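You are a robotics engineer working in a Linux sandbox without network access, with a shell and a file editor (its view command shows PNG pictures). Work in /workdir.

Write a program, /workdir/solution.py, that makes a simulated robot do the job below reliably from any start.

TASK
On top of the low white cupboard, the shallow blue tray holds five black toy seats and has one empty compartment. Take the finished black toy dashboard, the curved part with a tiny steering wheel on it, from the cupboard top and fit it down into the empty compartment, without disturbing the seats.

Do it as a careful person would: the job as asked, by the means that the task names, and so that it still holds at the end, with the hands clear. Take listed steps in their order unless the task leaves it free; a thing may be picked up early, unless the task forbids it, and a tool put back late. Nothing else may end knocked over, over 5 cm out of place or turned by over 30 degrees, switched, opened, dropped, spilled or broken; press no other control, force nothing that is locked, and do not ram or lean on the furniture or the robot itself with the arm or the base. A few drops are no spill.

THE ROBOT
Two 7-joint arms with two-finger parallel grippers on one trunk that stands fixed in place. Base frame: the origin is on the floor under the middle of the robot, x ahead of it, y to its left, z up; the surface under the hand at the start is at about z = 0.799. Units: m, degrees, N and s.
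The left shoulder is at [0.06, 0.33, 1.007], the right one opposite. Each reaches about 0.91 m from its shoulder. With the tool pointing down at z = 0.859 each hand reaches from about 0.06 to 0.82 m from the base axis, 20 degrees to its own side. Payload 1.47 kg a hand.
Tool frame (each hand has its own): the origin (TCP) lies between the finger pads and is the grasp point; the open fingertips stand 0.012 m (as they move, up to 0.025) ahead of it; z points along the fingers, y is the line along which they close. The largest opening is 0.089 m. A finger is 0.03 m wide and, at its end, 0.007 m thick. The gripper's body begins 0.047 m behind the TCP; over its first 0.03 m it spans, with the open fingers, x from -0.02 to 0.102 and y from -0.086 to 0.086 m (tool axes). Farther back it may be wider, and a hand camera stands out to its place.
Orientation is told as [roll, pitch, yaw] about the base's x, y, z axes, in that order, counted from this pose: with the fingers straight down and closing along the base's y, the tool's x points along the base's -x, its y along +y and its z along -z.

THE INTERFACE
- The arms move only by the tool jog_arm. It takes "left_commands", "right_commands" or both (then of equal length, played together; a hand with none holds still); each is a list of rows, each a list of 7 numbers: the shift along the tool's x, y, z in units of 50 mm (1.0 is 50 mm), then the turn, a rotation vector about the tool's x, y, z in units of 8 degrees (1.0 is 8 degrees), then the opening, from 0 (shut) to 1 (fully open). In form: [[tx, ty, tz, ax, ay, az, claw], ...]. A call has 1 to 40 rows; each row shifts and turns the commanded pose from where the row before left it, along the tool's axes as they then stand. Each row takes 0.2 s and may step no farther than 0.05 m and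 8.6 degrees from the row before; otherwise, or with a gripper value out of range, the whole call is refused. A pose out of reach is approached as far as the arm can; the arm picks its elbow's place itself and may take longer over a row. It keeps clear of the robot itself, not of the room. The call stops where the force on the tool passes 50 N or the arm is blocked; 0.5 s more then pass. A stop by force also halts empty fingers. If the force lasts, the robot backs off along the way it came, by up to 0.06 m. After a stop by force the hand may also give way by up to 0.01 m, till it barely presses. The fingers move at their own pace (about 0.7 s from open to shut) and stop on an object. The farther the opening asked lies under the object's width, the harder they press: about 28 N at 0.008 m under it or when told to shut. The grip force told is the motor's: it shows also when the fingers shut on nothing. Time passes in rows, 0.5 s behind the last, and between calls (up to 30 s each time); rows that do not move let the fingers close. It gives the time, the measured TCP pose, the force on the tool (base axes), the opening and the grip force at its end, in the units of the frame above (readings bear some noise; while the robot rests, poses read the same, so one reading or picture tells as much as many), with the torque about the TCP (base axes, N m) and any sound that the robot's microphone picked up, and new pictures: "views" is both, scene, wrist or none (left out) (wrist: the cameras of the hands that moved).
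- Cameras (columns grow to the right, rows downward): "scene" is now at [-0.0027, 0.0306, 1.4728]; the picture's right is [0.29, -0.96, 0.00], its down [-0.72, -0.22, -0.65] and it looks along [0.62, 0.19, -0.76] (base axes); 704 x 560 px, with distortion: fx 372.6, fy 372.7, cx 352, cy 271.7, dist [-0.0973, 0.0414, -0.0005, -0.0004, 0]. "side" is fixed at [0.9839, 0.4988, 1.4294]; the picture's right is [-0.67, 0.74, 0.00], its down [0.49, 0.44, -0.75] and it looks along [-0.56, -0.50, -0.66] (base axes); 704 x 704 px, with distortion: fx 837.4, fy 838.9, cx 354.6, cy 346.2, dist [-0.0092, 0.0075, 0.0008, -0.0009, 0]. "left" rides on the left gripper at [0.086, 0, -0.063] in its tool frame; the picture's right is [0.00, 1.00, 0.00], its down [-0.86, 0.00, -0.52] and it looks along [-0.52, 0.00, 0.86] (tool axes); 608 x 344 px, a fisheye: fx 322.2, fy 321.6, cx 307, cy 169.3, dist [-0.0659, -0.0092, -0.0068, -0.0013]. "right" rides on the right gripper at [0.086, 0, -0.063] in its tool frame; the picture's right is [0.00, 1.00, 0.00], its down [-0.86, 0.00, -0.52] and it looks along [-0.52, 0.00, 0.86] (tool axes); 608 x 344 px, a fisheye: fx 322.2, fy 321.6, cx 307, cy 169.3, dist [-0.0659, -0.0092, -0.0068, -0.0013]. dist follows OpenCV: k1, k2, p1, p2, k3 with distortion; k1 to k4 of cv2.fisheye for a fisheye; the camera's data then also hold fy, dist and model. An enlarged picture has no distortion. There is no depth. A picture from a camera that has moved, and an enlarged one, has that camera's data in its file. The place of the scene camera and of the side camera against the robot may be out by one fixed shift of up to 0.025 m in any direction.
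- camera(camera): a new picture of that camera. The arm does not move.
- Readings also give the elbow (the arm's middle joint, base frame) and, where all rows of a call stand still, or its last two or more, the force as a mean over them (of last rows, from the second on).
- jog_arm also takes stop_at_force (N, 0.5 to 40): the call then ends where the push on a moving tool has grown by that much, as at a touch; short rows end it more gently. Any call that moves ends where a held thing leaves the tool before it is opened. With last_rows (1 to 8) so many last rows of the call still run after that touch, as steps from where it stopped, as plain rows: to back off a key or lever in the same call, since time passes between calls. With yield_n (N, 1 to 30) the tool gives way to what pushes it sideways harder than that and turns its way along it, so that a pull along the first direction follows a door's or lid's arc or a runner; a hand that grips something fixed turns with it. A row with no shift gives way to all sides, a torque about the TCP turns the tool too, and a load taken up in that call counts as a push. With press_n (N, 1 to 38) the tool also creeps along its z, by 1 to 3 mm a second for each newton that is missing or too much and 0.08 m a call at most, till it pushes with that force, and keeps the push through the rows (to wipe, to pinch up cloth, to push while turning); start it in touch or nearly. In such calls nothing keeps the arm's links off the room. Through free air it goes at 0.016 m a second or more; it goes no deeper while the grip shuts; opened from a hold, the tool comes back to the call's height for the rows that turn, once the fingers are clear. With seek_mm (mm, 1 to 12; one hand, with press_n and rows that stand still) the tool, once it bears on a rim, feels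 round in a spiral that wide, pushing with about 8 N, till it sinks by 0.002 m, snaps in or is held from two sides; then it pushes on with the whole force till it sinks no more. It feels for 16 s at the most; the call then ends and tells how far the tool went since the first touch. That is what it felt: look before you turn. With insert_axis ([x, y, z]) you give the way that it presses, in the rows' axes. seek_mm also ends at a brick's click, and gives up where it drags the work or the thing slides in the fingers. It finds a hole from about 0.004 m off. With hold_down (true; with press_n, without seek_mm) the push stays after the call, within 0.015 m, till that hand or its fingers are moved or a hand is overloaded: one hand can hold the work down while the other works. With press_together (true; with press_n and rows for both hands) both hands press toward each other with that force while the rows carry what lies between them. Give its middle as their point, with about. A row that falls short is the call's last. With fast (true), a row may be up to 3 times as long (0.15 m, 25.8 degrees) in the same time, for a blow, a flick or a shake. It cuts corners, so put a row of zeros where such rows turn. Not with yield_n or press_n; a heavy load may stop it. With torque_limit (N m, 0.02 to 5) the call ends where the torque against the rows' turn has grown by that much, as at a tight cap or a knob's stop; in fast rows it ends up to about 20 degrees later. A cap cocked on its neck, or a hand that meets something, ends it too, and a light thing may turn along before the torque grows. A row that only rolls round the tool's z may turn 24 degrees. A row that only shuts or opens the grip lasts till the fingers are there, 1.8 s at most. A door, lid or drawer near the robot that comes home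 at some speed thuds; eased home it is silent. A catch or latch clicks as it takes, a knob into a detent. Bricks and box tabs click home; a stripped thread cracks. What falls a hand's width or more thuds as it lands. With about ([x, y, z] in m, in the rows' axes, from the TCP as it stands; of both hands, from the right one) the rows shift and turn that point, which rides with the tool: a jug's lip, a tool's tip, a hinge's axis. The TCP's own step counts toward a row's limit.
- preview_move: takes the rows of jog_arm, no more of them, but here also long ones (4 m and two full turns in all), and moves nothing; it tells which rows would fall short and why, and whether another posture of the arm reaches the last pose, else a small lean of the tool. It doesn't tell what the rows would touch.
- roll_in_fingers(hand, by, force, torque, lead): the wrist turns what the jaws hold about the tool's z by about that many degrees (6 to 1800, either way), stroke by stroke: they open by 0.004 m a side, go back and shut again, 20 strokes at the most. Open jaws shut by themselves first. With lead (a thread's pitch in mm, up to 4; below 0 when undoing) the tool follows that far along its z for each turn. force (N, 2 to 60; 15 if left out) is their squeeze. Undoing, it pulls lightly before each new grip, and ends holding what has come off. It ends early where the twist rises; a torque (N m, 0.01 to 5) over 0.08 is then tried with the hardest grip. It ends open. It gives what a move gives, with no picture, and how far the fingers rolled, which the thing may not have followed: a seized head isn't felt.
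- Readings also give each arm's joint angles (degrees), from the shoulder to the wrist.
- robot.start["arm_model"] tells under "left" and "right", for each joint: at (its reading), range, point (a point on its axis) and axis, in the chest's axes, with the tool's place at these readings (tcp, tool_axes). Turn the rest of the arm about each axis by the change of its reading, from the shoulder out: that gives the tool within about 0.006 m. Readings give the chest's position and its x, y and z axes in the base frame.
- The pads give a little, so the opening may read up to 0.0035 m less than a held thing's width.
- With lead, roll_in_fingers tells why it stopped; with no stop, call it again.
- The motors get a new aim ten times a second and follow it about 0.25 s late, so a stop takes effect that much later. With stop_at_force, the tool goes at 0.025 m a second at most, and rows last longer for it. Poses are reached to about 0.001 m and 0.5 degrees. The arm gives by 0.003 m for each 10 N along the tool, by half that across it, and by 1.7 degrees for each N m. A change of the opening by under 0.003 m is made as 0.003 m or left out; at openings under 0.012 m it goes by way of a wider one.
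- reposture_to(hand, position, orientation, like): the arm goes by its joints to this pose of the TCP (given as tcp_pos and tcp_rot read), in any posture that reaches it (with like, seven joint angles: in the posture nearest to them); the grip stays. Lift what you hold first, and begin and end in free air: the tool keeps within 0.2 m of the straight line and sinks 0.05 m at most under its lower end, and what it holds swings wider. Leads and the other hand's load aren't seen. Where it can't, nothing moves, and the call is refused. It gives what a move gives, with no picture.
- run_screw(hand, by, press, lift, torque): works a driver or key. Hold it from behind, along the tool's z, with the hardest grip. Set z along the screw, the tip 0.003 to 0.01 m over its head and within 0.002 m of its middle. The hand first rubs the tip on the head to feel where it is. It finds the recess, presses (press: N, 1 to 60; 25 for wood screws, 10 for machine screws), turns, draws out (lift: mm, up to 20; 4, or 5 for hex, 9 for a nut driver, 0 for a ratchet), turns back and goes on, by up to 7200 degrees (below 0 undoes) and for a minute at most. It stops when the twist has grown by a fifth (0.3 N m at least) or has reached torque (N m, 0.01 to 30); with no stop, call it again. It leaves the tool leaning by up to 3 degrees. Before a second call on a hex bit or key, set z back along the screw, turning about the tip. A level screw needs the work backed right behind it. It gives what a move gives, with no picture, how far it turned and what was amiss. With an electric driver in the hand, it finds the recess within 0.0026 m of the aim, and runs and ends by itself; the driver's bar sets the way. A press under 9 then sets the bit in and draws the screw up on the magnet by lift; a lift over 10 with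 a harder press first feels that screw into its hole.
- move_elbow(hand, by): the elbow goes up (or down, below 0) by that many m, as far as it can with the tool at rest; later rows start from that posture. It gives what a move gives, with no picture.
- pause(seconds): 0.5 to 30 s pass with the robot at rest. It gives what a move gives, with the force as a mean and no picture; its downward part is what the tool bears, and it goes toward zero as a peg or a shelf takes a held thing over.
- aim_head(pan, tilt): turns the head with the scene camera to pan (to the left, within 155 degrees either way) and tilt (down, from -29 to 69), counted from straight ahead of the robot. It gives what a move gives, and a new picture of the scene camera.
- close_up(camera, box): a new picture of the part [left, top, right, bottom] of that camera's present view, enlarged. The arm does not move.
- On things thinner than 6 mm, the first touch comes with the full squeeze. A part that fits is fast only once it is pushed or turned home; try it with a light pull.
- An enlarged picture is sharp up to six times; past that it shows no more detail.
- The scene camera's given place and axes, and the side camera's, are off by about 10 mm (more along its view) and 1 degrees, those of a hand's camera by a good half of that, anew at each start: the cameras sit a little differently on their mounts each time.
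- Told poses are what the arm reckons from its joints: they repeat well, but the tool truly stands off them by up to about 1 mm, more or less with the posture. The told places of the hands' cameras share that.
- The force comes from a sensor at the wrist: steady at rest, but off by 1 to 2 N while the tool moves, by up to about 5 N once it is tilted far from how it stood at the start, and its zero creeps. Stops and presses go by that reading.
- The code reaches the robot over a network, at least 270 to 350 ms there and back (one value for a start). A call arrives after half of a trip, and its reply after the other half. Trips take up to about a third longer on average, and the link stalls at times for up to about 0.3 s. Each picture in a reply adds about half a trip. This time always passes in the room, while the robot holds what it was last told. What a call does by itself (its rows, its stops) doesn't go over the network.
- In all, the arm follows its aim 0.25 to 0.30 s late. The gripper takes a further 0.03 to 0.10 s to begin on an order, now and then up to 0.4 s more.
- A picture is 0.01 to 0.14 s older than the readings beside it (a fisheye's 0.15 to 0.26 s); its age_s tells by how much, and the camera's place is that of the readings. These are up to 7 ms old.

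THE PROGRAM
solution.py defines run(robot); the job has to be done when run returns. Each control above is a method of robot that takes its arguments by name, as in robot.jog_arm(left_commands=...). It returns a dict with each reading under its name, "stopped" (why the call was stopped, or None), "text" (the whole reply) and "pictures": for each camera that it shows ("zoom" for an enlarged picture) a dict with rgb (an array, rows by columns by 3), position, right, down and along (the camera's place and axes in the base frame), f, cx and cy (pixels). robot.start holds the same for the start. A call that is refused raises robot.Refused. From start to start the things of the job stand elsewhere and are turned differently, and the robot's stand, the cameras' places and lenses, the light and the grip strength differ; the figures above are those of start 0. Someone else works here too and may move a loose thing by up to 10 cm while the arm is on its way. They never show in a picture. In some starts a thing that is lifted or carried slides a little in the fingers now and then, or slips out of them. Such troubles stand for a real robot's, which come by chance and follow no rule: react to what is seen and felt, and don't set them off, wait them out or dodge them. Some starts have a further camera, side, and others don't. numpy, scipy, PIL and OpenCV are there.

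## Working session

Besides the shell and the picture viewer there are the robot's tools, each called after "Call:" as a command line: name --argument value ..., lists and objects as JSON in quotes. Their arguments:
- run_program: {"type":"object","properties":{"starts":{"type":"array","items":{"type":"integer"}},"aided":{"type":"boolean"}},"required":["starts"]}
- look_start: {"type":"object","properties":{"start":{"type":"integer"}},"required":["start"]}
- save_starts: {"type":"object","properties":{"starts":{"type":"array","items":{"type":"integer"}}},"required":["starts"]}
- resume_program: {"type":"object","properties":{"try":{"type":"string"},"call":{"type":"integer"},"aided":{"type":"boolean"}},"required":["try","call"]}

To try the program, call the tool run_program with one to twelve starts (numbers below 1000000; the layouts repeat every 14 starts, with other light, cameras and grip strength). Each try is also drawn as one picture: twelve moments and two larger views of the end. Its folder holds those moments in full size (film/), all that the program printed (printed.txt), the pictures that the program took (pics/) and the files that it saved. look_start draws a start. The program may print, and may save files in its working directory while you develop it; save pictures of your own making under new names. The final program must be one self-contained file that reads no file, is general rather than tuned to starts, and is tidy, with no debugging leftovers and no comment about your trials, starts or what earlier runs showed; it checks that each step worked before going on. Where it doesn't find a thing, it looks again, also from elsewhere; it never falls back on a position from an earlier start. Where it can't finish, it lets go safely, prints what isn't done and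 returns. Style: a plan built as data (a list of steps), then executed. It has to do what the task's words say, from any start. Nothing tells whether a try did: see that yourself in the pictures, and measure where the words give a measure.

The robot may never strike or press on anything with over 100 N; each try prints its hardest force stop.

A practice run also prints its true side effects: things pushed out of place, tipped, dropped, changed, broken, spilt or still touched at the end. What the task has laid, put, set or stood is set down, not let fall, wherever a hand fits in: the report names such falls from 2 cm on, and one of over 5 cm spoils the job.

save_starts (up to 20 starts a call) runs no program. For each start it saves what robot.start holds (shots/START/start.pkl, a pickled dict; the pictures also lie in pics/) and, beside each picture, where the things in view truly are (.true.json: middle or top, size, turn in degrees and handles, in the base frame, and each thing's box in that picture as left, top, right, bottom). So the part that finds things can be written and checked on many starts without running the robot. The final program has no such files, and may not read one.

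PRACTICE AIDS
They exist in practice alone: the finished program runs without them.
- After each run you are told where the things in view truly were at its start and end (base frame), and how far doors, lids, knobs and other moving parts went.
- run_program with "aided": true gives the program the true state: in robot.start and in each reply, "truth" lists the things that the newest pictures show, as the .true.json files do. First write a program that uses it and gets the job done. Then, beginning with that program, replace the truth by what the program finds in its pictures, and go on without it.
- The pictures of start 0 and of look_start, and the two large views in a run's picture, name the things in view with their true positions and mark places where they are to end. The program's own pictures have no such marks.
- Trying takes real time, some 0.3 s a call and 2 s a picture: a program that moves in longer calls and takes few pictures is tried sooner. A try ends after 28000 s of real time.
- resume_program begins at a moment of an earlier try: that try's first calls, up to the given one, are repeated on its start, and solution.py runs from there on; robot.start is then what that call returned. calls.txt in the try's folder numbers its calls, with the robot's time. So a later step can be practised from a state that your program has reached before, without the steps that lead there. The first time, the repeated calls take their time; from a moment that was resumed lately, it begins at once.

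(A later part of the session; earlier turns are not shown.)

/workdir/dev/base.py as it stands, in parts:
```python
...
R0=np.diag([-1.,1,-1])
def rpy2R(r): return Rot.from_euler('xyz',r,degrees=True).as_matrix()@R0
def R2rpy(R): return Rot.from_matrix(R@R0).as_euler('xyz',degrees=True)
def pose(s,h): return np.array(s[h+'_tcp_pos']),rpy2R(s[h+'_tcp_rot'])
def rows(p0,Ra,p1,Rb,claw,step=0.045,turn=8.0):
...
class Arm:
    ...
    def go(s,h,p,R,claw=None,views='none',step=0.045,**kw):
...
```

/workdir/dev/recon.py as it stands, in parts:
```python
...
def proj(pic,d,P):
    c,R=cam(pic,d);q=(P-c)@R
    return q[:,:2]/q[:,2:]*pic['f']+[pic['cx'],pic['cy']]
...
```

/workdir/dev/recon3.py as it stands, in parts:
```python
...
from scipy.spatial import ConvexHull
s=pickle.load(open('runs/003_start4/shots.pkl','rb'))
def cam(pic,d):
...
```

View /workdir/viz/a.png

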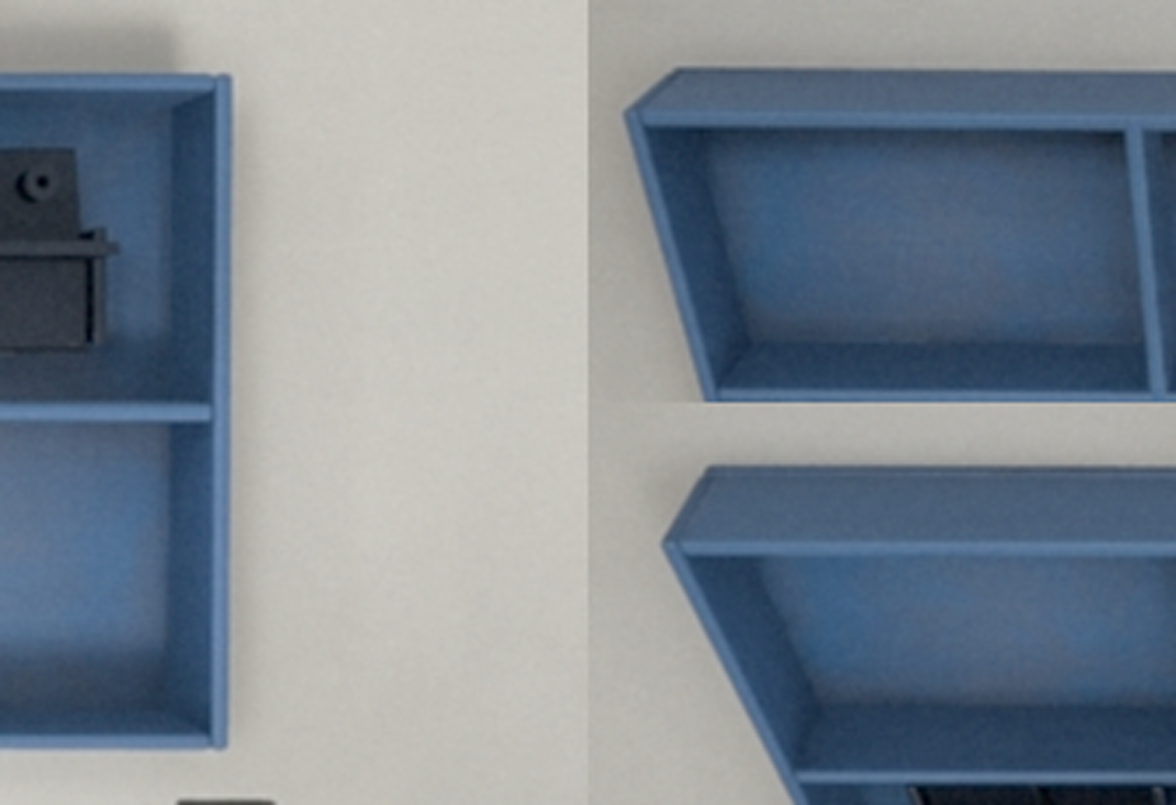

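```bash
cd /workdir; cat >> dev/base.py <<'EOF'
def Rz(a): return Rot.from_euler('z',a,degrees=True).as_matrix()
def Ry(a): return Rot.from_euler('y',a,degrees=True).as_matrix()
def Rx(a): return Rot.from_euler('x',a,degrees=True).as_matrix()
def lean(h,th,roll=0): return Rz(h)@Rx(roll)@Ry(-th)@Rz(180)@R0
def tip(w): return 0.059098+0.061-0.15+np.sqrt(0.055**2-(w/2-0.009)**2)
EOF
cat dev/base.py > solution.py; cat >> solution.py <<'EOF'
def run(robot):
    a=Arm(robot)
    T={t['name']:t for t in robot.start['truth']}
    d=np.array(T['finished toy dashboard']['centre']); yaw=T['finished toy dashboard']['yaw']
    cell=np.array(T['front right cell of the blue packing tray']['top'])
    shots=[]
    def zoom(tag,box=(217,164,397,344)):
        z=robot.close_up(camera='left',box=list(box))
        shots.append(dict(tag=tag,zoom=z['pictures']['zoom'],pose=pose(a.s,'left'),w=a.s['left_gripper_width']))
        print([t for t in z.get('truth',[]) if 'dash' in t['name']])
    a.go('left',[d[0],d[1],1.0],rpy2R([0,0,70]))
    G=np.array([-0.010,0,tip(0.056)-0.005])
    C=np.r_[d[:2],0.8]+Rz(yaw)@[0,-0.0044,0.010]
    R=lean(yaw-90,45)
    a.go('left',C-R@G+[0,0,0.08],R,claw=0.85)
    a.go('left',C-R@G+[0,0,0.015],R)
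    a.go('left',C-R@G,R,step=0.005)
    zoom('pre')
    a.s=robot.jog_arm(left_commands=[[0,0,0,0,0,0,0.72]]);print(a.s['left_gripper_width'],a.s['left_gripper_force'])
    zoom('pre')
    for c in [0.67,0.63,0.58,0.5]:
        a.s=robot.jog_arm(left_commands=[[0,0,0,0,0,0,c]]);print(c*0.0889,a.s['left_gripper_width'],a.s['left_gripper_force'],a.s['left_force'])
        if c in(0.63,0.5): zoom('g')
    a.claw['left']=0.5
    a.go('left',C-R@G+[0,0,0.06],R)
    zoom('lift')
    R=lean(-15,45)
    C=np.r_[cell[:2],0.8165+0.007]+Rz(75)@[0,-0.0044,0]
    a.go('left',C-R@G+[0,0,0.04],R)
    a.go('left',C-R@G+[0,0,0.01],R)
    zoom('over')
    a.go('left',C-R@G+[0,0,-0.005],R,stop_at_force=2,step=0.002)
    print(a.s['text'])
    zoom('down')
    a.s=robot.jog_arm(left_commands=[[0,0,0,0,0,0,0.72]]);a.claw['left']=0.72
    zoom('open')
    a.go('left',C-R@G+[0,0,0.05],R)
    zoom('up')
    pickle.dump(shots,open('shots.pkl','wb'))
EOF
cat > dev/sheet.py <<'EOF'
import pickle,cv2,numpy as np,sys
s=pickle.load(open(sys.argv[1]+'/shots.pkl','rb'))
n,sz=int(sys.argv[2]),int(sys.argv[3])
ims=[]
for x in s:
    i=cv2.resize(x['zoom']['rgb'][:,:,::-1],(sz,sz*x['zoom']['rgb'].shape[0]//x['zoom']['rgb'].shape[1]),interpolation=cv2.INTER_AREA)
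    i=((i/255.)**.6*255).astype('uint8');cv2.putText(i,str(x['tag']),(4,16),0,.55,(0,0,255),1);ims.append(i)
while len(ims)%n: ims.append(ims[0]*0)
cv2.imwrite('viz/a.png',np.vstack([np.hstack(ims[i:i+n]) for i in range(0,len(ims),n)]))
EOF
```

```text
(no output)
```

Call:
run_program --starts '[4]' --aided true

```text
start 4: the program ran to its end; ended at 32 s after 24 calls; force stops 0; side effects: none; picture: runs/004_start4/film.png
truly, at the start (base frame, m): finished toy dashboard middle [0.584, 0.19, 0.804], turned 52.0 degrees; front right cell of the blue packing tray top [0.689, 0.064, 0.802], turned -90.0 degrees; yellow weighing dish middle [0.6, 0.386, 0.81], turned -86.0 degrees; toy rear seat middle [0.69, 0.192, 0.809], turned -90.0 degrees; parts bin middle [0.69, -0.2, 0.862], turned -93.0 degrees; tape dispenser middle [0.79, 0.32, 0.836], turned -80.0 degrees; toy rear seat middle [0.731, 0.192, 0.809], turned -90.0 degrees; toy rear seat middle [0.69, 0.13, 0.809], turned -90.0 degrees; blue packing tray middle [0.71, 0.126, 0.808], turned -90.0 degrees; toy rear seat middle [0.731, 0.13, 0.809], turned -90.0 degrees; lot card middle [0.51, 0.66, 0.761], turned -94.0 degrees; toy rear seat middle [0.731, 0.068, 0.809], turned -90.0 degrees; fume fan cord middle [0.735, 0.649, 0.768]
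truly, at the end (base frame, m): finished toy dashboard middle [0.689, 0.063, 0.806], turned 75.0 degrees; front right cell of the blue packing tray top [0.69, 0.063, 0.802], turned -90.0 degrees; toy rear seat middle [0.731, 0.068, 0.809], turned -90.0 degrees; toy rear seat middle [0.69, 0.13, 0.809], turned -90.0 degrees; blue packing tray middle [0.71, 0.125, 0.808], turned -90.0 degrees; toy rear seat middle [0.731, 0.13, 0.809], turned -90.0 degrees; toy rear seat middle [0.69, 0.192, 0.809], turned -90.0 degrees; toy rear seat middle [0.731, 0.192, 0.809], turned -90.0 degrees; parts bin middle [0.69, -0.2, 0.862], turned -93.0 degrees; tape dispenser middle [0.79, 0.32, 0.836], turned -80.0 degrees; yellow weighing dish middle [0.6, 0.386, 0.81], turned -86.0 degrees
truly, parts that move: left supply cupboard door turns from 0 (shut) to 108 (open) degrees: 0 at the start, 0 to 0 on the way, 0 at the end

[{'name': 'finished toy dashboard', 'centre': [0.584, 0.189, 0.864], 'size': [0.055, 0.016, 0.033], 'yaw': 52.0, 'tilt': 65, 'foot_top_z': [0.85, 0.878]}]
go left [0.6887 0.0641 0.8824] [  0.  45. 165.] err [-0.8 -0.2  0.9] 0.26 None [175.3, -51.3, -123.4, 90.6, 82.8, -42.8, -99.5] [0.1, -0.5, -0.9] 0.0552
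go left [0.6887 0.0641 0.8524] [  0.  45. 165.] err [-0.5 -0.2  0.3] 0.23 None [175.4, -54.8, -123.9, 92.3, 76.1, -43.5, -94.4] [-0.1, -0.4, -1.2] 0.0552
[{'name': 'finished toy dashboard', 'centre': [0.688, 0.063, 0.828], 'size': [0.055, 0.016, 0.033], 'yaw': 74.0, 'tilt': 65, 'foot_top_z': [0.814, 0.842]}]
go left [0.6887 0.0641 0.8374] [  0.  45. 165.] err [ 0.9 -0.4  4.8] 0.18 stopped in row 8 (left hand): the force on the tool changed by as much as was asked; the commanded pose now lies on the row's line, as far along as the tool got [173.8, -58.5, -120.7, 92.1, 72.4, -46.0, -94.5] [0.2, 0.0, -0.2] 0.0552
clock: 27.2
left_tcp_pos: [0.6896, 0.0637, 0.8422]
left_tcp_rot: [-0.2, 44.9, 164.8]
left_force: [0.2, 0.0, -0.2]
left_moment: [-0.04, -0.1, 0.0]
left_gripper_width: 0.0552
left_gripper_force: 18.6
left_joint angles: [173.8, -58.5, -120.7, 92.1, 72.4, -46.0, -94.5]
left_elbow: [0.3272, 0.313, 1.137]
right_tcp_pos: [0.4456, -0.1254, 1.0374]
right_tcp_rot: [0.0, 0.0, 0.0]
right_force: [0.0, 0.1, 0.0]
right_moment: [-0.01, 0.0, 0.01]
right_gripper_width: 0.0888
right_gripper_force: 0.1
right_joint angles: [45.8, -8.6, -16.6, 114.2, -2.6, 74.0, -149.9]
right_elbow: [0.0752, -0.336, 1.3042]
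left joints allow a turn about the tool's z of: [80.0, -310.0]
chest position: [-0.0001, 0.0002, 1.0071]
chest axes: [[1.0, 0.0, 0.0], [0.0, 1.0, 0.0], [0.0, 0.0, 1.0]]
head pan, tilt: [16.1, 46.1]
stopped in row 8 (left hand): the force on the tool changed by as much as was asked; the commanded pose now lies on the row's line, as far along as the tool got
[{'name': 'finished toy dashboard', 'centre': [0.689, 0.063, 0.817], 'size': [0.055, 0.016, 0.033], 'yaw': 74.0, 'tilt': 65, 'foot_top_z': [0.803, 0.832]}]
[{'name': 'finished toy dashboard', 'centre': [0.689, 0.063, 0.806], 'size': [0.055, 0.016, 0.033], 'yaw': 75.0, 'tilt': 66, 'foot_top_z': [0.792, 0.82]}]
go left [0.6887 0.0641 0.8924] [  0.  45. 165.] err [-1.4  0.6  0.4] 0.36 None [172.2, -54.3, -116.9, 89.8, 80.8, -47.1, -102.2] [-0.2, -0.5, -1.0] 0.0644
[{'name': 'finished toy dashboard', 'centre': [0.689, 0.063, 0.806], 'size': [0.055, 0.016, 0.033], 'yaw': 75.0, 'tilt': 66, 'foot_top_z': [0.792, 0.82]}]
```

```bash
cd /workdir; head -22 runs/004_start4/printed.txt | cut -c1-190; python3 dev/sheet.py runs/004_start4 3 480
```

```text
go left [0.584 0.19  1.   ] [ 0.  0. 70.] err [ 0.2 -0.2 -0.7] 0.36 None [140.2, -27.7, -111.4, 93.9, -26.3, 77.0, -77.1] [-0.1, -0.2, 0.1] 0.0888
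go left [0.5837 0.1902 0.9089] [  0.  45. 142.] err [-0.1  0.2  1.2] 0.5 None [112.3, -25.9, -98.7, 142.5, 12.6, -6.7, -48.2] [0.0, -0.2, -1.2] 0.076
go left [0.5837 0.1902 0.8439] [  0.  45. 142.] err [ 0.2  0.2 -1. ] 0.31 None [128.1, -34.8, -115.5, 142.6, 11.1, -17.7, -52.6] [0.2, -0.3, -1.2] 0.076
go left [0.5837 0.1902 0.8289] [  0.  45. 142.] err [ 0.4  0.1 -0.1] 0.52 None [131.0, -36.2, -118.4, 142.0, 11.4, -18.6, -53.4] [0.2, -0.2, -1.2] 0.076
[{'name': 'finished toy dashboard', 'centre': [0.584, 0.19, 0.804], 'size': [0.055, 0.016, 0.033], 'yaw': 52.0, 'tilt': 66, 'foot_top_z': [0.79, 0.818]}]
0.064 0.0
[{'name': 'finished toy dashboard', 'centre': [0.584, 0.19, 0.804], 'size': [0.055, 0.016, 0.033], 'yaw': 52.0, 'tilt': 66, 'foot_top_z': [0.79, 0.818]}]
0.059563000000000005 0.06 0.1 [0.3, -0.2, -1.5]
0.056007 0.056 0.1 [0.1, 0.1, -1.0]
[{'name': 'finished toy dashboard', 'centre': [0.583, 0.189, 0.804], 'size': [0.055, 0.016, 0.033], 'yaw': 52.0, 'tilt': 66, 'foot_top_z': [0.79, 0.818]}]
0.051562000000000004 0.0552 18.8 [0.0, -0.5, -1.1]
0.04445 0.0552 19.1 [0.1, -0.2, -0.7]
[{'name': 'finished toy dashboard', 'centre': [0.584, 0.19, 0.804], 'size': [0.055, 0.016, 0.033], 'yaw': 52.0, 'tilt': 66, 'foot_top_z': [0.79, 0.818]}]
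go left [0.5837 0.1902 0.8889] [  0.  45. 142.] err [ 0.4 -0.   0.3] 0.27 None [118.5, -27.8, -105.1, 142.8, 11.9, -10.5, -48.6] [0.2, -0.3, -1.4] 0.0552
[{'name': 'finished toy dashboard', 'centre': [0.584, 0.189, 0.864], 'size': [0.055, 0.016, 0.033], 'yaw': 52.0, 'tilt': 65, 'foot_top_z': [0.85, 0.878]}]
go left [0.6887 0.0641 0.8824] [  0.  45. 165.] err [-0.8 -0.2  0.9] 0.26 None [175.3, -51.3, -123.4, 90.6, 82.8, -42.8, -99.5] [0.1, -0.5, -0.9] 0.0552
go left [0.6887 0.0641 0.8524] [  0.  45. 165.] err [-0.5 -0.2  0.3] 0.23 None [175.4, -54.8, -123.9, 92.3, 76.1, -43.5, -94.4] [-0.1, -0.4, -1.2] 0.0552
[{'name': 'finished toy dashboard', 'centre': [0.688, 0.063, 0.828], 'size': [0.055, 0.016, 0.033], 'yaw': 74.0, 'tilt': 65, 'foot_top_z': [0.814, 0.842]}]
go left [0.6887 0.0641 0.8374] [  0.  45. 165.] err [ 0.9 -0.4  4.8] 0.18 stopped in row 8 (left hand): the force on the tool changed by as much as was asked; the commanded pose now lies on 
clock: 27.2
left_tcp_pos: [0.6896, 0.0637, 0.8422]
left_tcp_rot: [-0.2, 44.9, 164.8]
```

View /workdir/viz/a.png

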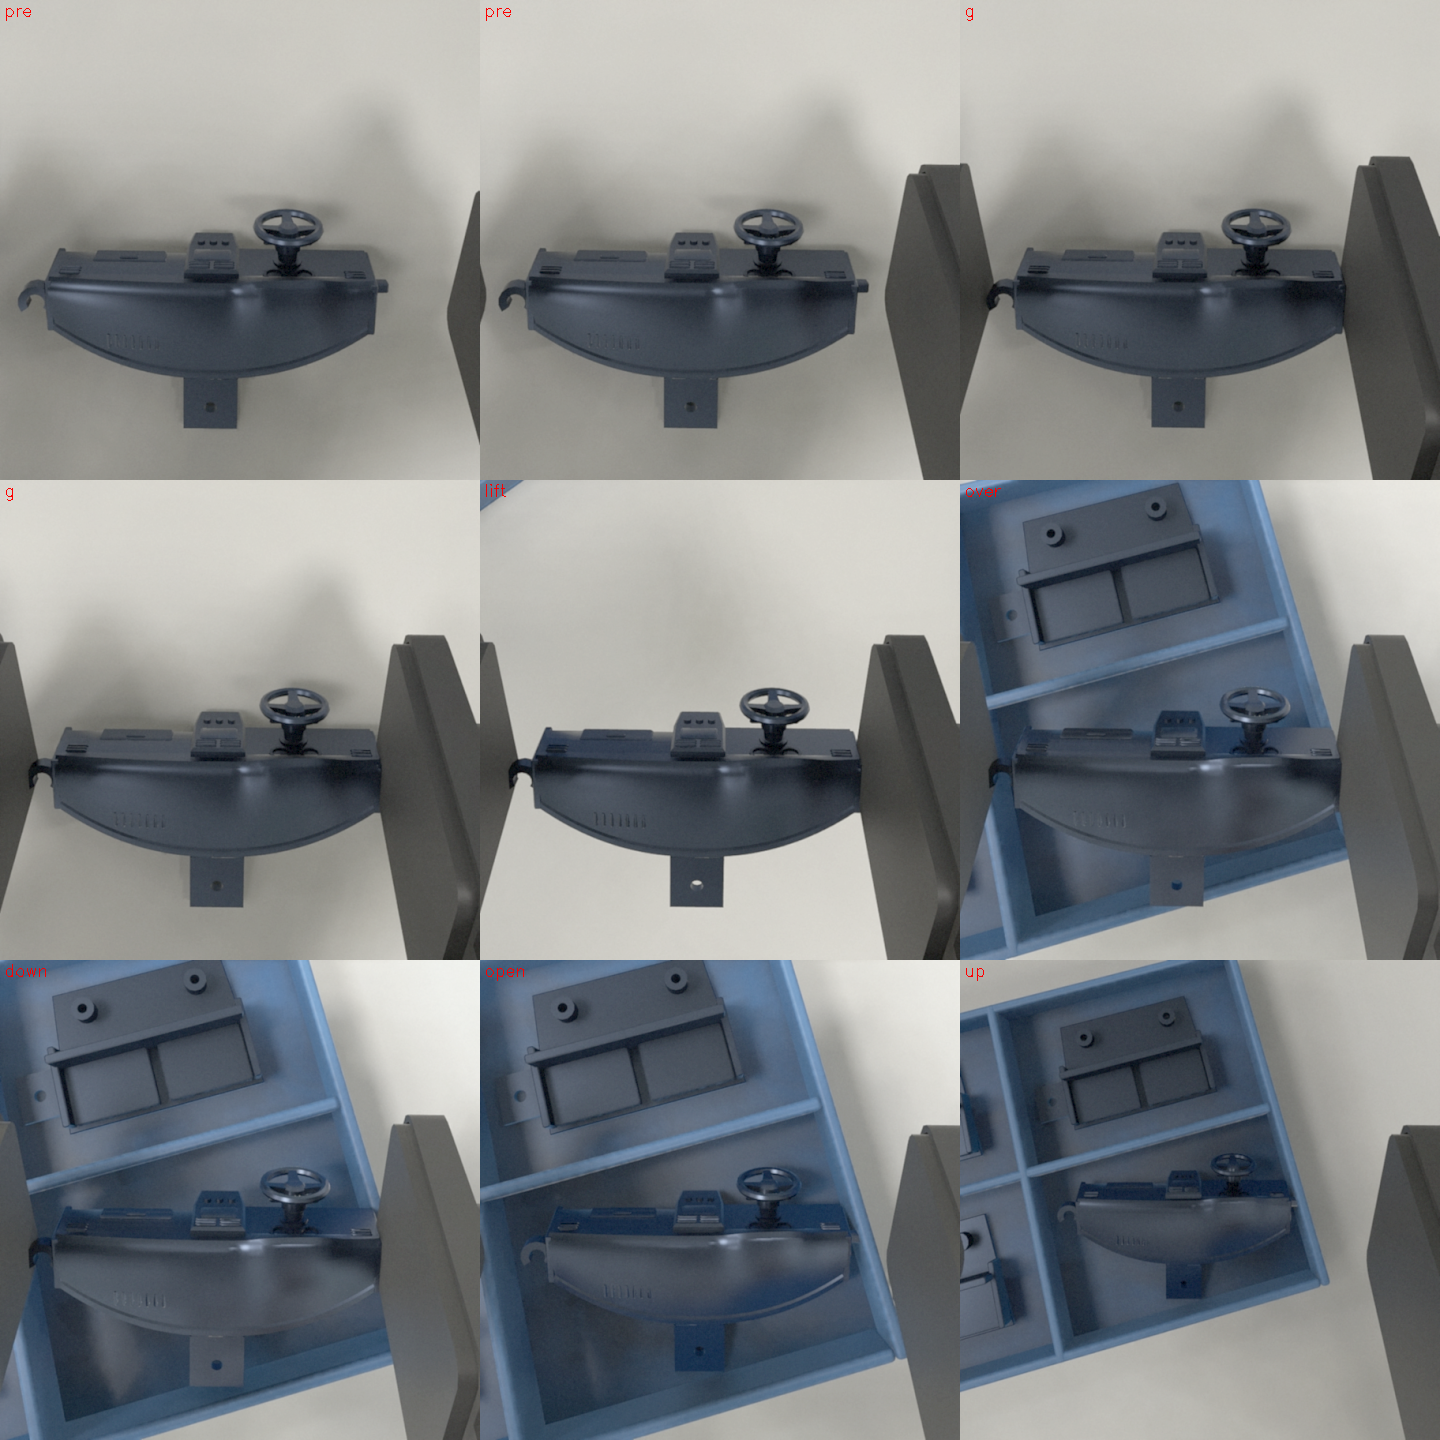

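```bash
cd /workdir; cat > dev/kin.py <<'EOF'
import sys; sys.path.insert(0,'dev')
from base import *
def fk(m,q,chest=np.array([0,0,1.007])):
    R=np.eye(3);t=np.zeros(3);pts=[];axs=[]
    for at,p,a,qi in zip(m['at'],m['point'],m['axis'],q):
        p=np.array(p);a=np.array(a)/np.linalg.norm(a)
        pts.append(R@p+t+chest);axs.append(R@a)
        r=Rot.from_rotvec(a*np.radians(qi-at)).as_matrix()
        t=t+R@(p-r@p);R=R@r
    return R@m['tcp']+t+chest,R@np.array(m['tool_axes']).T,np.array(pts),np.array(axs)
def ray(pic,uv):
    uv=np.array(uv,float).reshape(-1,1,2);K=np.array([[pic['f'],0,pic['cx']],[0,pic.get('fy',pic['f']),pic['cy']],[0,0,1]])
    x=cv2.undistortPoints(uv,K,np.array(pic['dist'],float)).reshape(-1,2)
    return x[:,:1]*pic['right']+x[:,1:]*pic['down']+pic['along']
if __name__=='__main__':
    d=pickle.load(open('shots/4/start.pkl','rb'))
    m=d['arm_model']
    p,R,pts,ax=fk(m['right'],[42.5,-20.4,-18.3,121.4,-6.4,78.2,-153.4]);print(p,pts.round(3),ax[3])
    p,R,pts,ax=fk(m['left'],[173.8,-58.5,-120.7,92.1,72.4,-46.0,-94.5]);print(p,R2rpy(R),pts.round(3))
    for s in range(14):
        d=pickle.load(open(f'shots/{s}/start.pkl','rb'));print(s,d['left_joint angles'],d['left_elbow'],d['right_joint angles'],d['right_elbow'],d['arm_model']['left']['axis'][0],d['arm_model']['right']['axis'][0],d['arm_model']['left']['point'][0])
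    d=pickle.load(open('shots/0/start.pkl','rb'));pic=d['pictures']['scene']
    r=ray(pic,[[533,440],[530,500]]);print(pic['position']+r*(-pic['position'][2]/r[:,2:]))
EOF
python3 dev/kin.py
cat dev/base.py > solution.py; cat >> solution.py <<'EOF'
def run(robot):
    a=Arm(robot)
    T={t['name']:t for t in robot.start['truth']}
    cell=np.array(T['front right cell of the blue packing tray']['top'])
    G=np.array([-0.010,0,tip(0.056)-0.005])
    a.go('left',[0.5,0.22,1.02],rpy2R([0,0,80]))
    a.go('left',[0.6,0.2,0.95],lean(-15,45))
    for th in (35,45,55):
        R=lean(-15,th);C=np.r_[cell[:2],0.83]
        r=robot.preview_move(left_commands=rows(*pose(a.s,'left'),C-R@G,R,1))
        print(th,r)
    R=lean(-15,50)
    a.go('left',C-R@G+[0,0,0.04],R,claw=.62)
    print(robot.move_elbow(hand='left',by=0.1)['text'])
EOF
```

```text
[ 0.41569254 -0.1961646   1.05701596] [[ 0.06  -0.33   1.007]
 [ 0.06  -0.33   1.007]
 [-0.015 -0.399  1.282]
 [ 0.03  -0.38   1.299]
 [ 0.348 -0.23   1.304]
 [ 0.348 -0.23   1.304]
 [ 0.416 -0.196  1.207]] [-0.42431748  0.89887598  0.10943789]
[0.68975513 0.06413901 0.84225058] [ -0.22604621  44.92869891 164.81706309] [[0.06  0.33  1.007]
 [0.06  0.33  1.007]
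 [0.308 0.357 1.16 ]
 [0.327 0.314 1.137]
 [0.506 0.035 1.021]
 [0.506 0.035 1.021]
 [0.587 0.091 0.948]]
0 [97.7, -31.2, -87.1, 104.8, -31.8, 78.8, -162.0] [0.1321, 0.4707, 1.2589] [25.9, -3.6, 5.3, 110.1, 0.4, 73.4, -149.0] [0.0879, -0.3109, 1.3029] [0.0, 0.0, -1.0] [0.0, 0.0, 1.0] [0.06, 0.33, 0.0]
1 [62.1, -14.0, -32.4, 115.2, -7.6, 76.8, -147.7] [0.072, 0.3681, 1.3019] [56.3, -9.7, -46.9, 113.9, -7.4, 72.9, -168.0] [0.0838, -0.363, 1.3019] [0.0, 0.0, -1.0] [0.0, 0.0, 1.0] [0.06, 0.33, 0.0]
2 [72.6, -27.7, -40.6, 116.1, -17.8, 85.8, -143.3] [0.0619, 0.437, 1.2849] [57.0, -11.2, -27.1, 112.6, -5.3, 77.5, -148.6] [0.0739, -0.352, 1.3028] [0.0, 0.0, -1.0] [0.0, 0.0, 1.0] [0.06, 0.33, 0.0]
3 [82.8, -50.7, -42.0, 120.1, -31.9, 100.4, -133.2] [0.069, 0.5349, 1.2229] [35.2, -10.3, 4.2, 111.1, 0.7, 79.2, -140.8] [0.057, -0.3272, 1.3049] [0.0, 0.0, -1.0] [0.0, 0.0, 1.0] [0.06, 0.33, 0.0]
4 [93.5, -36.0, -76.4, 106.9, -35.1, 84.1, -155.7] [0.121, 0.4889, 1.2512] [45.8, -8.6, -16.6, 114.2, -2.6, 74.0, -149.9] [0.0752, -0.336, 1.3042] [0.0, 0.0, -1.0] [0.0, 0.0, 1.0] [0.06, 0.33, 0.0]
5 [76.0, -38.5, -32.1, 119.9, -19.3, 93.9, -131.5] [0.0509, 0.4801, 1.2641] [33.3, -20.1, -11.8, 126.1, -4.2, 73.6, -156.6] [0.022, -0.3678, 1.3] [0.0, 0.0, -1.0] [0.0, 0.0, 1.0] [0.06, 0.33, 0.0]
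6 [45.3, -26.4, -22.5, 120.3, -9.8, 84.4, -154.1] [0.0129, 0.4058, 1.2911] [49.5, -15.4, -22.6, 119.7, -6.1, 74.6, -150.9] [0.055, -0.367, 1.3019] [0.0, 0.0, -1.0] [0.0, 0.0, 1.0] [0.06, 0.33, 0.0]
7 [74.9, -32.5, -41.6, 116.2, -20.9, 89.3, -141.6] [0.0611, 0.459, 1.2751] [45.6, -14.5, -7.3, 116.0, -1.9, 78.5, -141.0] [0.049, -0.3509, 1.3039] [0.0, 0.0, -1.0] [0.0, 0.0, 1.0] [0.06, 0.33, 0.0]
8 [62.2, -30.6, -23.8, 119.0, -11.9, 89.6, -138.5] [0.029, 0.435, 1.2841] [47.5, -16.7, -9.9, 112.9, -2.8, 83.6, -141.6] [0.0431, -0.3619, 1.3021] [0.0, 0.0, -1.0] [0.0, 0.0, 1.0] [0.06, 0.33, 0.0]
9 [40.5, -29.9, -20.9, 127.8, -10.2, 80.7, -156.1] [-0.007, 0.4108, 1.285] [46.7, -16.4, -9.0, 109.8, -2.5, 86.2, -141.8] [0.0429, -0.359, 1.3029] [0.0, 0.0, -1.0] [0.0, 0.0, 1.0] [0.06, 0.33, 0.0]
10 [74.7, -34.1, -42.4, 120.5, -22.1, 86.2, -141.0] [0.0591, 0.467, 1.271] [46.8, -14.6, -8.3, 110.1, -2.2, 84.2, -141.1] [0.05, -0.3521, 1.304] [0.0, 0.0, -1.0] [0.0, 0.0, 1.0] [0.06, 0.33, 0.0]
11 [60.6, -32.5, -22.9, 118.8, -12.1, 91.7, -139.3] [0.021, 0.4418, 1.2801] [57.8, -26.4, -20.5, 119.2, -9.1, 85.8, -140.1] [0.03, -0.413, 1.2911] [0.0, 0.0, -1.0] [0.0, 0.0, 1.0] [0.06, 0.33, 0.0]
12 [62.5, -26.6, -23.4, 115.1, -10.3, 89.6, -138.5] [0.0382, 0.4181, 1.2913] [55.3, -15.0, -27.3, 118.4, -7.1, 75.1, -149.3] [0.062, -0.369, 1.302] [0.0, 0.0, -1.0] [0.0, 0.0, 1.0] [0.06, 0.33, 0.0]
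13 [76.2, -22.7, -43.5, 114.2, -15.5, 83.2, -143.3] [0.0768, 0.414, 1.292] [34.6, -19.1, -12.7, 128.2, -4.3, 70.5, -156.0] [0.0279, -0.3661, 1.301] [0.0, 0.0, -1.0] [0.0, 0.0, 1.0] [0.06, 0.33, 0.0]
[[ 0.59713353 -0.51600275  0.        ]
 [ 0.38071079 -0.50800989  0.        ]]
```

Call:
run_program --starts '[10]' --aided true

```text
start 10: the program ran to its end; ended at 13 s after 7 calls; force stops 0; side effects: none; picture: runs/005_start10/film.png
truly, at the start (base frame, m): finished toy dashboard middle [0.58, 0.162, 0.804], turned -64.0 degrees; front right cell of the blue packing tray top [0.829, -0.002, 0.802], turned -90.0 degrees; yellow weighing dish middle [0.74, 0.32, 0.81], turned -86.0 degrees
truly, at the end (base frame, m): finished toy dashboard middle [0.58, 0.162, 0.804], turned -64.0 degrees; front right cell of the blue packing tray top [0.829, -0.002, 0.802], turned -90.0 degrees; toy rear seat middle [0.871, 0.002, 0.809], turned -90.0 degrees; toy rear seat middle [0.83, 0.064, 0.809], turned -90.0 degrees; blue packing tray middle [0.85, 0.06, 0.808], turned -90.0 degrees; toy rear seat middle [0.871, 0.064, 0.809], turned -90.0 degrees; toy rear seat middle [0.83, 0.126, 0.809], turned -90.0 degrees; toy rear seat middle [0.871, 0.126, 0.809], turned -90.0 degrees; parts bin middle [0.74, -0.2, 0.862], turned -93.0 degrees; tape dispenser middle [0.84, 0.32, 0.836], turned -80.0 degrees; yellow weighing dish middle [0.74, 0.32, 0.81], turned -86.0 degrees
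0.055, 0.016, 0.033], 'yaw': -64.0, 'tilt': 66, 'foot_top_z': [0.79, 0.818]}, {'name': 'front right cell of the blue packing tray', 'top': [0.829, -0.002, 0.802], 'size': [0.06, 0.039], 'yaw': -90.0}, {'name': 'yellow weighing dish', 'centre': [0.74, 0.32, 0.81], 'size': [0.094, 0.076, 0.02], 'yaw': -86.0, 'tilt': 0, 'foot_top_z': [0.8, 0.82]}, {'name': 'toy rear seat', 'centre': [0.83, 0.126, 0.809], 'size': [0.046, 0.027, 0.014], 'yaw': -90.0, 'tilt': 0, 'foot_top_z': [0.802, 0.816]}, {'name': 'tape dispenser', 'centre': [0.84, 0.32, 0.836], 'size': [0.15, 0.058, 0.072], 'yaw': -80.0, 'tilt': 0, 'foot_top_z': [0.8, 0.872]}, {'name': 'toy rear seat', 'centre': [0.83, 0.064, 0.809], 'size': [0.046, 0.027, 0.014], 'yaw': -90.0, 'tilt': 0, 'foot_top_z': [0.802, 0.816]}, {'name': 'toy rear seat', 'centre': [0.871, 0.126, 0.809], 'size': [0.046, 0.027, 0.014], 'yaw': -90.0, 'tilt': 0, 'foot_top_z': [0.802, 0.816]}, {'name': 'blue packing tray', 'centre': [0.85, 0.06, 0.808], 'size': [0.188, 0.084, 0.016], 'yaw': -90.0, 'tilt': 0, 'foot_top_z': [0.8, 0.816]}, {'name': 'toy rear seat', 'centre': [0.871, 0.064, 0.809], 'size': [0.046, 0.027, 0.014], 'yaw': -90.0, 'tilt': 0, 'foot_top_z': [0.802, 0.816]}, {'name': 'toy rear seat', 'centre': [0.871, 0.002, 0.809], 'size': [0.046, 0.027, 0.014], 'yaw': -90.0, 'tilt': 0, 'foot_top_z': [0.802, 0.816]}, {'name': 'parts bin', 'centre': [0.74, -0.2, 0.862], 'size': [0.15, 0.235, 0.125], 'yaw': -93.0, 'tilt': 0, 'foot_top_z': [0.8, 0.925], 'handles': [[0.626, -0.194, 0.865]]}], 'pictures': {}}
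go left [ 8.228e-01 -4.000e-04  8.884e-01] [ -0.  50. 165.] err [-0.4 -0.1 -1.8] 0.24 None [51.7, 67.2, -44.9, 63.8, 65.8, 16.8, -24.3] [0.1, -0.1, -0.2] 0.0548
clock: 12.7
left_tcp_pos: [0.8226, 0.0005, 0.8873]
left_tcp_rot: [-0.2, 49.9, 164.8]
left_force: [0.2, 0.3, 0.0]
left_moment: [-0.01, 0.01, -0.03]
left_gripper_width: 0.0548
left_gripper_force: 0.1
left_joint angles: [37.6, 57.9, -19.6, 69.5, 17.4, 5.9, 2.8]
left_elbow: [0.2879, 0.1761, 1.1211]
left hand out of reach, approached as far as the arm can: row 1
right_tcp_pos: [0.382, -0.0873, 1.1003]
right_tcp_rot: [0.0, -0.2, 0.1]
right_force: [0.1, 0.2, -0.4]
right_moment: [-0.02, 0.03, 0.0]
right_gripper_width: 0.0888
right_gripper_force: 0.1
right_joint angles: [46.8, -14.6, -8.3, 110.1, -2.2, 84.2, -141.1]
right_elbow: [0.049, -0.3519, 1.3041]
chest position: [-0.0, 0.0001, 1.0069]
chest axes: [[1.0, 0.0, 0.0], [0.0, 1.0, 0.0], [0.0, 0.0, 1.0]]
head pan, tilt: [14.8, 48.5]
```

```bash
cd /workdir; head -5 runs/005_start10/printed.txt | sed "s/'truth'.*//" | cut -c1-600; cat runs/005_start10/calls.txt
```

```text
go left [0.5  0.22 1.02] [ 0.  0. 80.] err [ 0.4 -0.3 -0.4] 0.17 None [62.6, -6.7, -46.2, 113.2, -5.1, 71.6, -81.7] [0.2, 0.1, 0.0] 0.0888
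go left [0.6  0.2  0.95] [  0.  45. 165.] err [-0.1 -0.6  0.4] 0.32 None [60.5, 4.3, -37.5, 132.9, 73.7, -4.0, -66.1] [-0.1, -0.1, -0.1] 0.0888
35 {'stopped': None, 'text': 'every row is in reach', 'every row is in reach': '', 
45 {'stopped': None, 'text': 'every row is in reach', 'every row is in reach': '', 
55 {'stopped': None, 'text': 'every row is in reach', 'every row is in reach': '', 
1 3.2 s jog_arm
2 6.8 s jog_arm
3 7.2 s preview_move
4 7.6 s preview_move
5 8.0 s preview_move
6 10.8 s jog_arm
7 12.7 s move_elbow
```

```bash
cd /workdir; cat > dev/model.py <<'EOF'
import sys; sys.path.insert(0,'dev')
from base import *
from scipy.optimize import least_squares
# own frame: x along length (hook +), v toward the tab, u up; mm
P0=dict(L=26,vb0=1.5,vb1=9.5,ub=4.,rim=1.2,vf=-9.,uf=9.,uf0=7.5,vlo=-7.,ulo=-.5,
 hx0=-19,hx1=-6,hv=-10.5,hu=11.5,tw=4.2,tv=19.,tu0=4.,tu1=5.2,cw=4.,cv=-10.8,cu1=8.,cu0=-3.,cv0=-9.,
 wx=-12.5,wv=-15.,wu=4.,wr=5.4,wt=0.,kx=29.6,kv0=-8.,kv1=-4.,ku=6.5,px=-27.8,pv=-7.5,pu=7.,fv=-4.,fu=-4.5,fw=1.2,sv=-7.5,su=-2.,ut=5.5)
def box(xs,vs,us): return [(x,v,u) for x in xs for v in vs for u in us]
def pieces(p):
    g=type('g',(),p)
    xs=np.array([-1,-.8,-.55,-.28,0,.28,.55,.8,1.])
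    arc=g.vb1+(g.vb0-g.vb1)*xs**2
    body=[(x*g.L,v,u) for x,v in zip(xs,arc) for u in(g.ub,g.ub+g.rim)]
    body+=[(s*g.L*k,g.vf,u) for s in(-1,1) for k,u in((1,g.uf0),(.6,g.uf))]+[(s*g.L,g.vlo,g.ulo) for s in(-1,1)]
    hood=[(g.hx0-3,g.vf,g.uf-1),(g.hx1+2,g.vf,g.uf-1),(g.hx0+2,g.hv,g.hu),(g.hx1-2,g.hv,g.hu),(g.hx0+2,g.hv,g.hu-2),(g.hx1-2,g.hv,g.hu-2),(g.wx,5,g.ut)]
    tab=box((-g.tw,g.tw),(8,g.tv),(g.tu0,g.tu1))
    con=[(x,v,u) for x in(-g.cw,g.cw) for v,u in((g.cv,g.cu1),(-7,g.cu1),(g.cv0,g.cu0),(-6,g.cu0))]
    a=np.arange(12)*np.pi/6
    wheel=[(g.wx+g.wr*np.cos(t),g.wv+g.wt*np.sin(t)+d,g.wu+g.wr*np.sin(t)) for t in a for d in(-.4,.4)]
    col=box((g.wx-1.7,g.wx+1.7),(g.wv,-7),(g.wu-1.7,g.wu+1.7))
    hook=box((g.L+1.2,g.kx),(g.kv0,g.kv1),(g.ku-.7,g.ku+.7))
    neck=box((g.L,g.L+2),(g.kv0,g.kv0+1.2),(g.ku-.7,g.ku+.7))
    pin=box((g.px,-g.L),(g.pv-.8,g.pv+.8),(g.pu-.8,g.pu+.8))
    feet=[[(s*x,v,u) for x in(g.L-1,g.L) for v,u in((g.fv-g.fw,g.fu),(g.fv+g.fw,g.fu),(g.sv,g.su),(g.sv,g.ub),(g.vb0,g.ub))] for s in(-1,1)]
    return [np.array(q,float) for q in [body,hood,tab,con,wheel,col,hook,neck,pin]+feet]
def outline(pcs,proj,step=6.):
    """3D samples on the silhouette as (piece,i,j,t) with 2D outward normals"""
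    uv=[proj(q) for q in pcs];hulls=[cv2.convexHull(u.astype('f4'),returnPoints=False)[:,0] for u in uv]
    eq=[]
    for u,h in zip(uv,hulls):
        e=np.roll(u[h],-1,0)-u[h];n=np.stack([e[:,1],-e[:,0]],1);n/=np.linalg.norm(n,axis=1,keepdims=True)+1e-9
        eq.append((n,(n*u[h]).sum(1)))
    off=np.cumsum([0]+[len(q) for q in pcs]);out=[]
    for k,(u,h) in enumerate(zip(uv,hulls)):
        for m,(i,j) in enumerate(zip(h,np.roll(h,-1))):
            l=np.linalg.norm(u[j]-u[i]);n=int(l/step+.5)
            for t in (np.arange(n)+.5)/max(n,1):
                q=u[i]*(1-t)+u[j]*t+eq[k][0][m]*1.5
                if all((e[0]@q-e[1]).max()>0 for kk,e in enumerate(eq) if kk!=k): out.append((off[k]+i,off[k]+j,t,*eq[k][0][m],*(q-eq[k][0][m]*1.5)))
    return np.array(out)
if __name__=='__main__':
    exec(open('dev/recon.py').read().split('def box')[0].split('\n',4)[4])
    D=[x for x in s if x['tag']=='dash']
    he=np.r_[np.array([4.08,-3.99,5.1])*1e-3,np.radians([-.57,.39,-.17])]
    keys=list(P0);x=np.r_[[P0[k] for k in keys],0,-2.,2.9,52.,-24.,np.zeros(2*len(D))];nk=len(keys);x0=x.copy()
    def world(x): 
        R=Rz(x[nk+3])@Rx(x[nk+4]);return [(q@R.T+Rz(52)@x[nk:nk+3])/1e3+[.584,.19,.8] for q in pieces(dict(zip(keys,x)))]
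    def pr(x,k,P): return proj(D[k]['zoom'],he,P)+x[nk+5+2*k:nk+7+2*k]*8.5
    ims=[cv2.GaussianBlur(np.sqrt(d['zoom']['rgb'][...,:2].mean(2).astype('f4')),(0,0),1) for d in D]
    for it,rng in enumerate([24,20,16,12,10,8,8,6,6,5,5,4]):
        W=world(x);M=[]
        for k in range(len(D)):
            o=outline(W,lambda P:pr(x,k,P));ss=np.arange(-rng,rng+.1,.5)
            pts=o[:,None,5:7]+o[:,None,3:5]*ss[None,:,None]
            g=np.gradient(cv2.remap(ims[k],pts[...,0].astype('f4'),pts[...,1].astype('f4'),cv2.INTER_LINEAR,borderMode=cv2.BORDER_REPLICATE),axis=1)
            b=g.argmax(1);ok=(g.max(1)>.12)&(o[:,5:7]>3).all(1)&(o[:,5:7]<604).all(1)
            M.append((o[ok],pts[np.arange(len(o)),b][ok]))
        def res(x):
            A=np.vstack(world(x));r=[]
            for k,(o,t) in enumerate(M):
                P=A[o[:,0].astype(int)]*(1-o[:,2:3])+A[o[:,1].astype(int)]*o[:,2:3]
                r.append(((pr(x,k,P)-t)*o[:,3:5]).sum(1))
            return np.r_[np.concatenate(r),(x-x0)[:nk]*(1. if it>1 else 30),(x[nk+4]+24)*100,x[nk+5:]*3]
        o_=least_squares(res,x,loss='soft_l1',f_scale=1.5,max_nfev=6);x=o_.x
    print('median px',np.median(abs(o_.fun)));print({k:round(float(v),1) for k,v in zip(keys,x)});print(x[nk:].round(2))
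    W=world(x);A=(np.vstack(W)-[.584,.19,.8])@Rz(x[nk+3])*1e3;print(A.min(0),A.max(0))
    pickle.dump((dict(zip(keys,x)),x[nk:]),open('dev/model.pkl','wb'))
    tiles=[]
    for k in [1,2,3,4,5,7,8,9,11,13]:
        t=((D[k]['zoom']['rgb'][:,:,::-1]/255.)**.6*255).astype('uint8').copy()
        for q in outline(W,lambda P:pr(x,k,P),4)[:,5:7]: cv2.circle(t,tuple(np.round(q).astype(int).tolist()),1,(0,0,255),-1)
        tiles.append(cv2.resize(t,(380,380),interpolation=cv2.INTER_AREA))
    cv2.imwrite('viz/a.png',np.vstack([np.hstack(tiles[:5]),np.hstack(tiles[5:])]))
EOF
time python3 dev/model.py
```

```text
median px 0.9552433201741876
{'L': 25.6, 'vb0': 1.8, 'vb1': 10.3, 'ub': 7.5, 'rim': 0.1, 'vf': -6.9, 'uf': 8.6, 'uf0': 7.6, 'vlo': -1.2, 'ulo': -6.1, 'hx0': -17.5, 'hx1': -6.2, 'hv': -8.4, 'hu': 10.3, 'tw': 4.3, 'tv': 19.6, 'tu0': 5.6, 'tu1': 7.1, 'cw': 3.7, 'cv': -8.5, 'cu1': 7.4, 'cu0': -4.7, 'cv0': -8.4, 'wx': -12.1, 'wv': -13.2, 'wu': 2.2, 'wr': 5.6, 'wt': 0.1, 'kx': 30.0, 'kv0': -5.3, 'kv1': -1.3, 'ku': 6.3, 'px': -27.4, 'pv': -5.6, 'pu': 6.4, 'fv': -2.0, 'fu': -3.7, 'fw': 0.8, 'sv': -6.9, 'su': -1.4, 'ut': 10.9}
[-4.700e-01 -2.880e+00  2.580e+00  5.151e+01 -2.399e+01  1.200e-01
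  6.300e-01 -3.800e-01  1.700e-01  3.400e-01  2.200e-01 -6.000e-01
  2.300e-01 -2.000e-01  3.400e-01 -8.300e-01 -2.300e-01 -5.400e-01
 -3.100e-01 -1.100e-01 -5.000e-02 -4.000e-01 -5.200e-01 -1.400e-01
 -4.500e-01 -7.000e-02 -5.000e-01 -1.100e-01  3.600e-01 -7.000e-02
  2.000e-02  3.000e-02 -1.900e-01]
[-27.84338541 -16.75238308  -2.48483244] [29.53850422 17.9039499  15.35114028]
real	0m9.951s
user	0m14.438s
sys	0m0.365s
```

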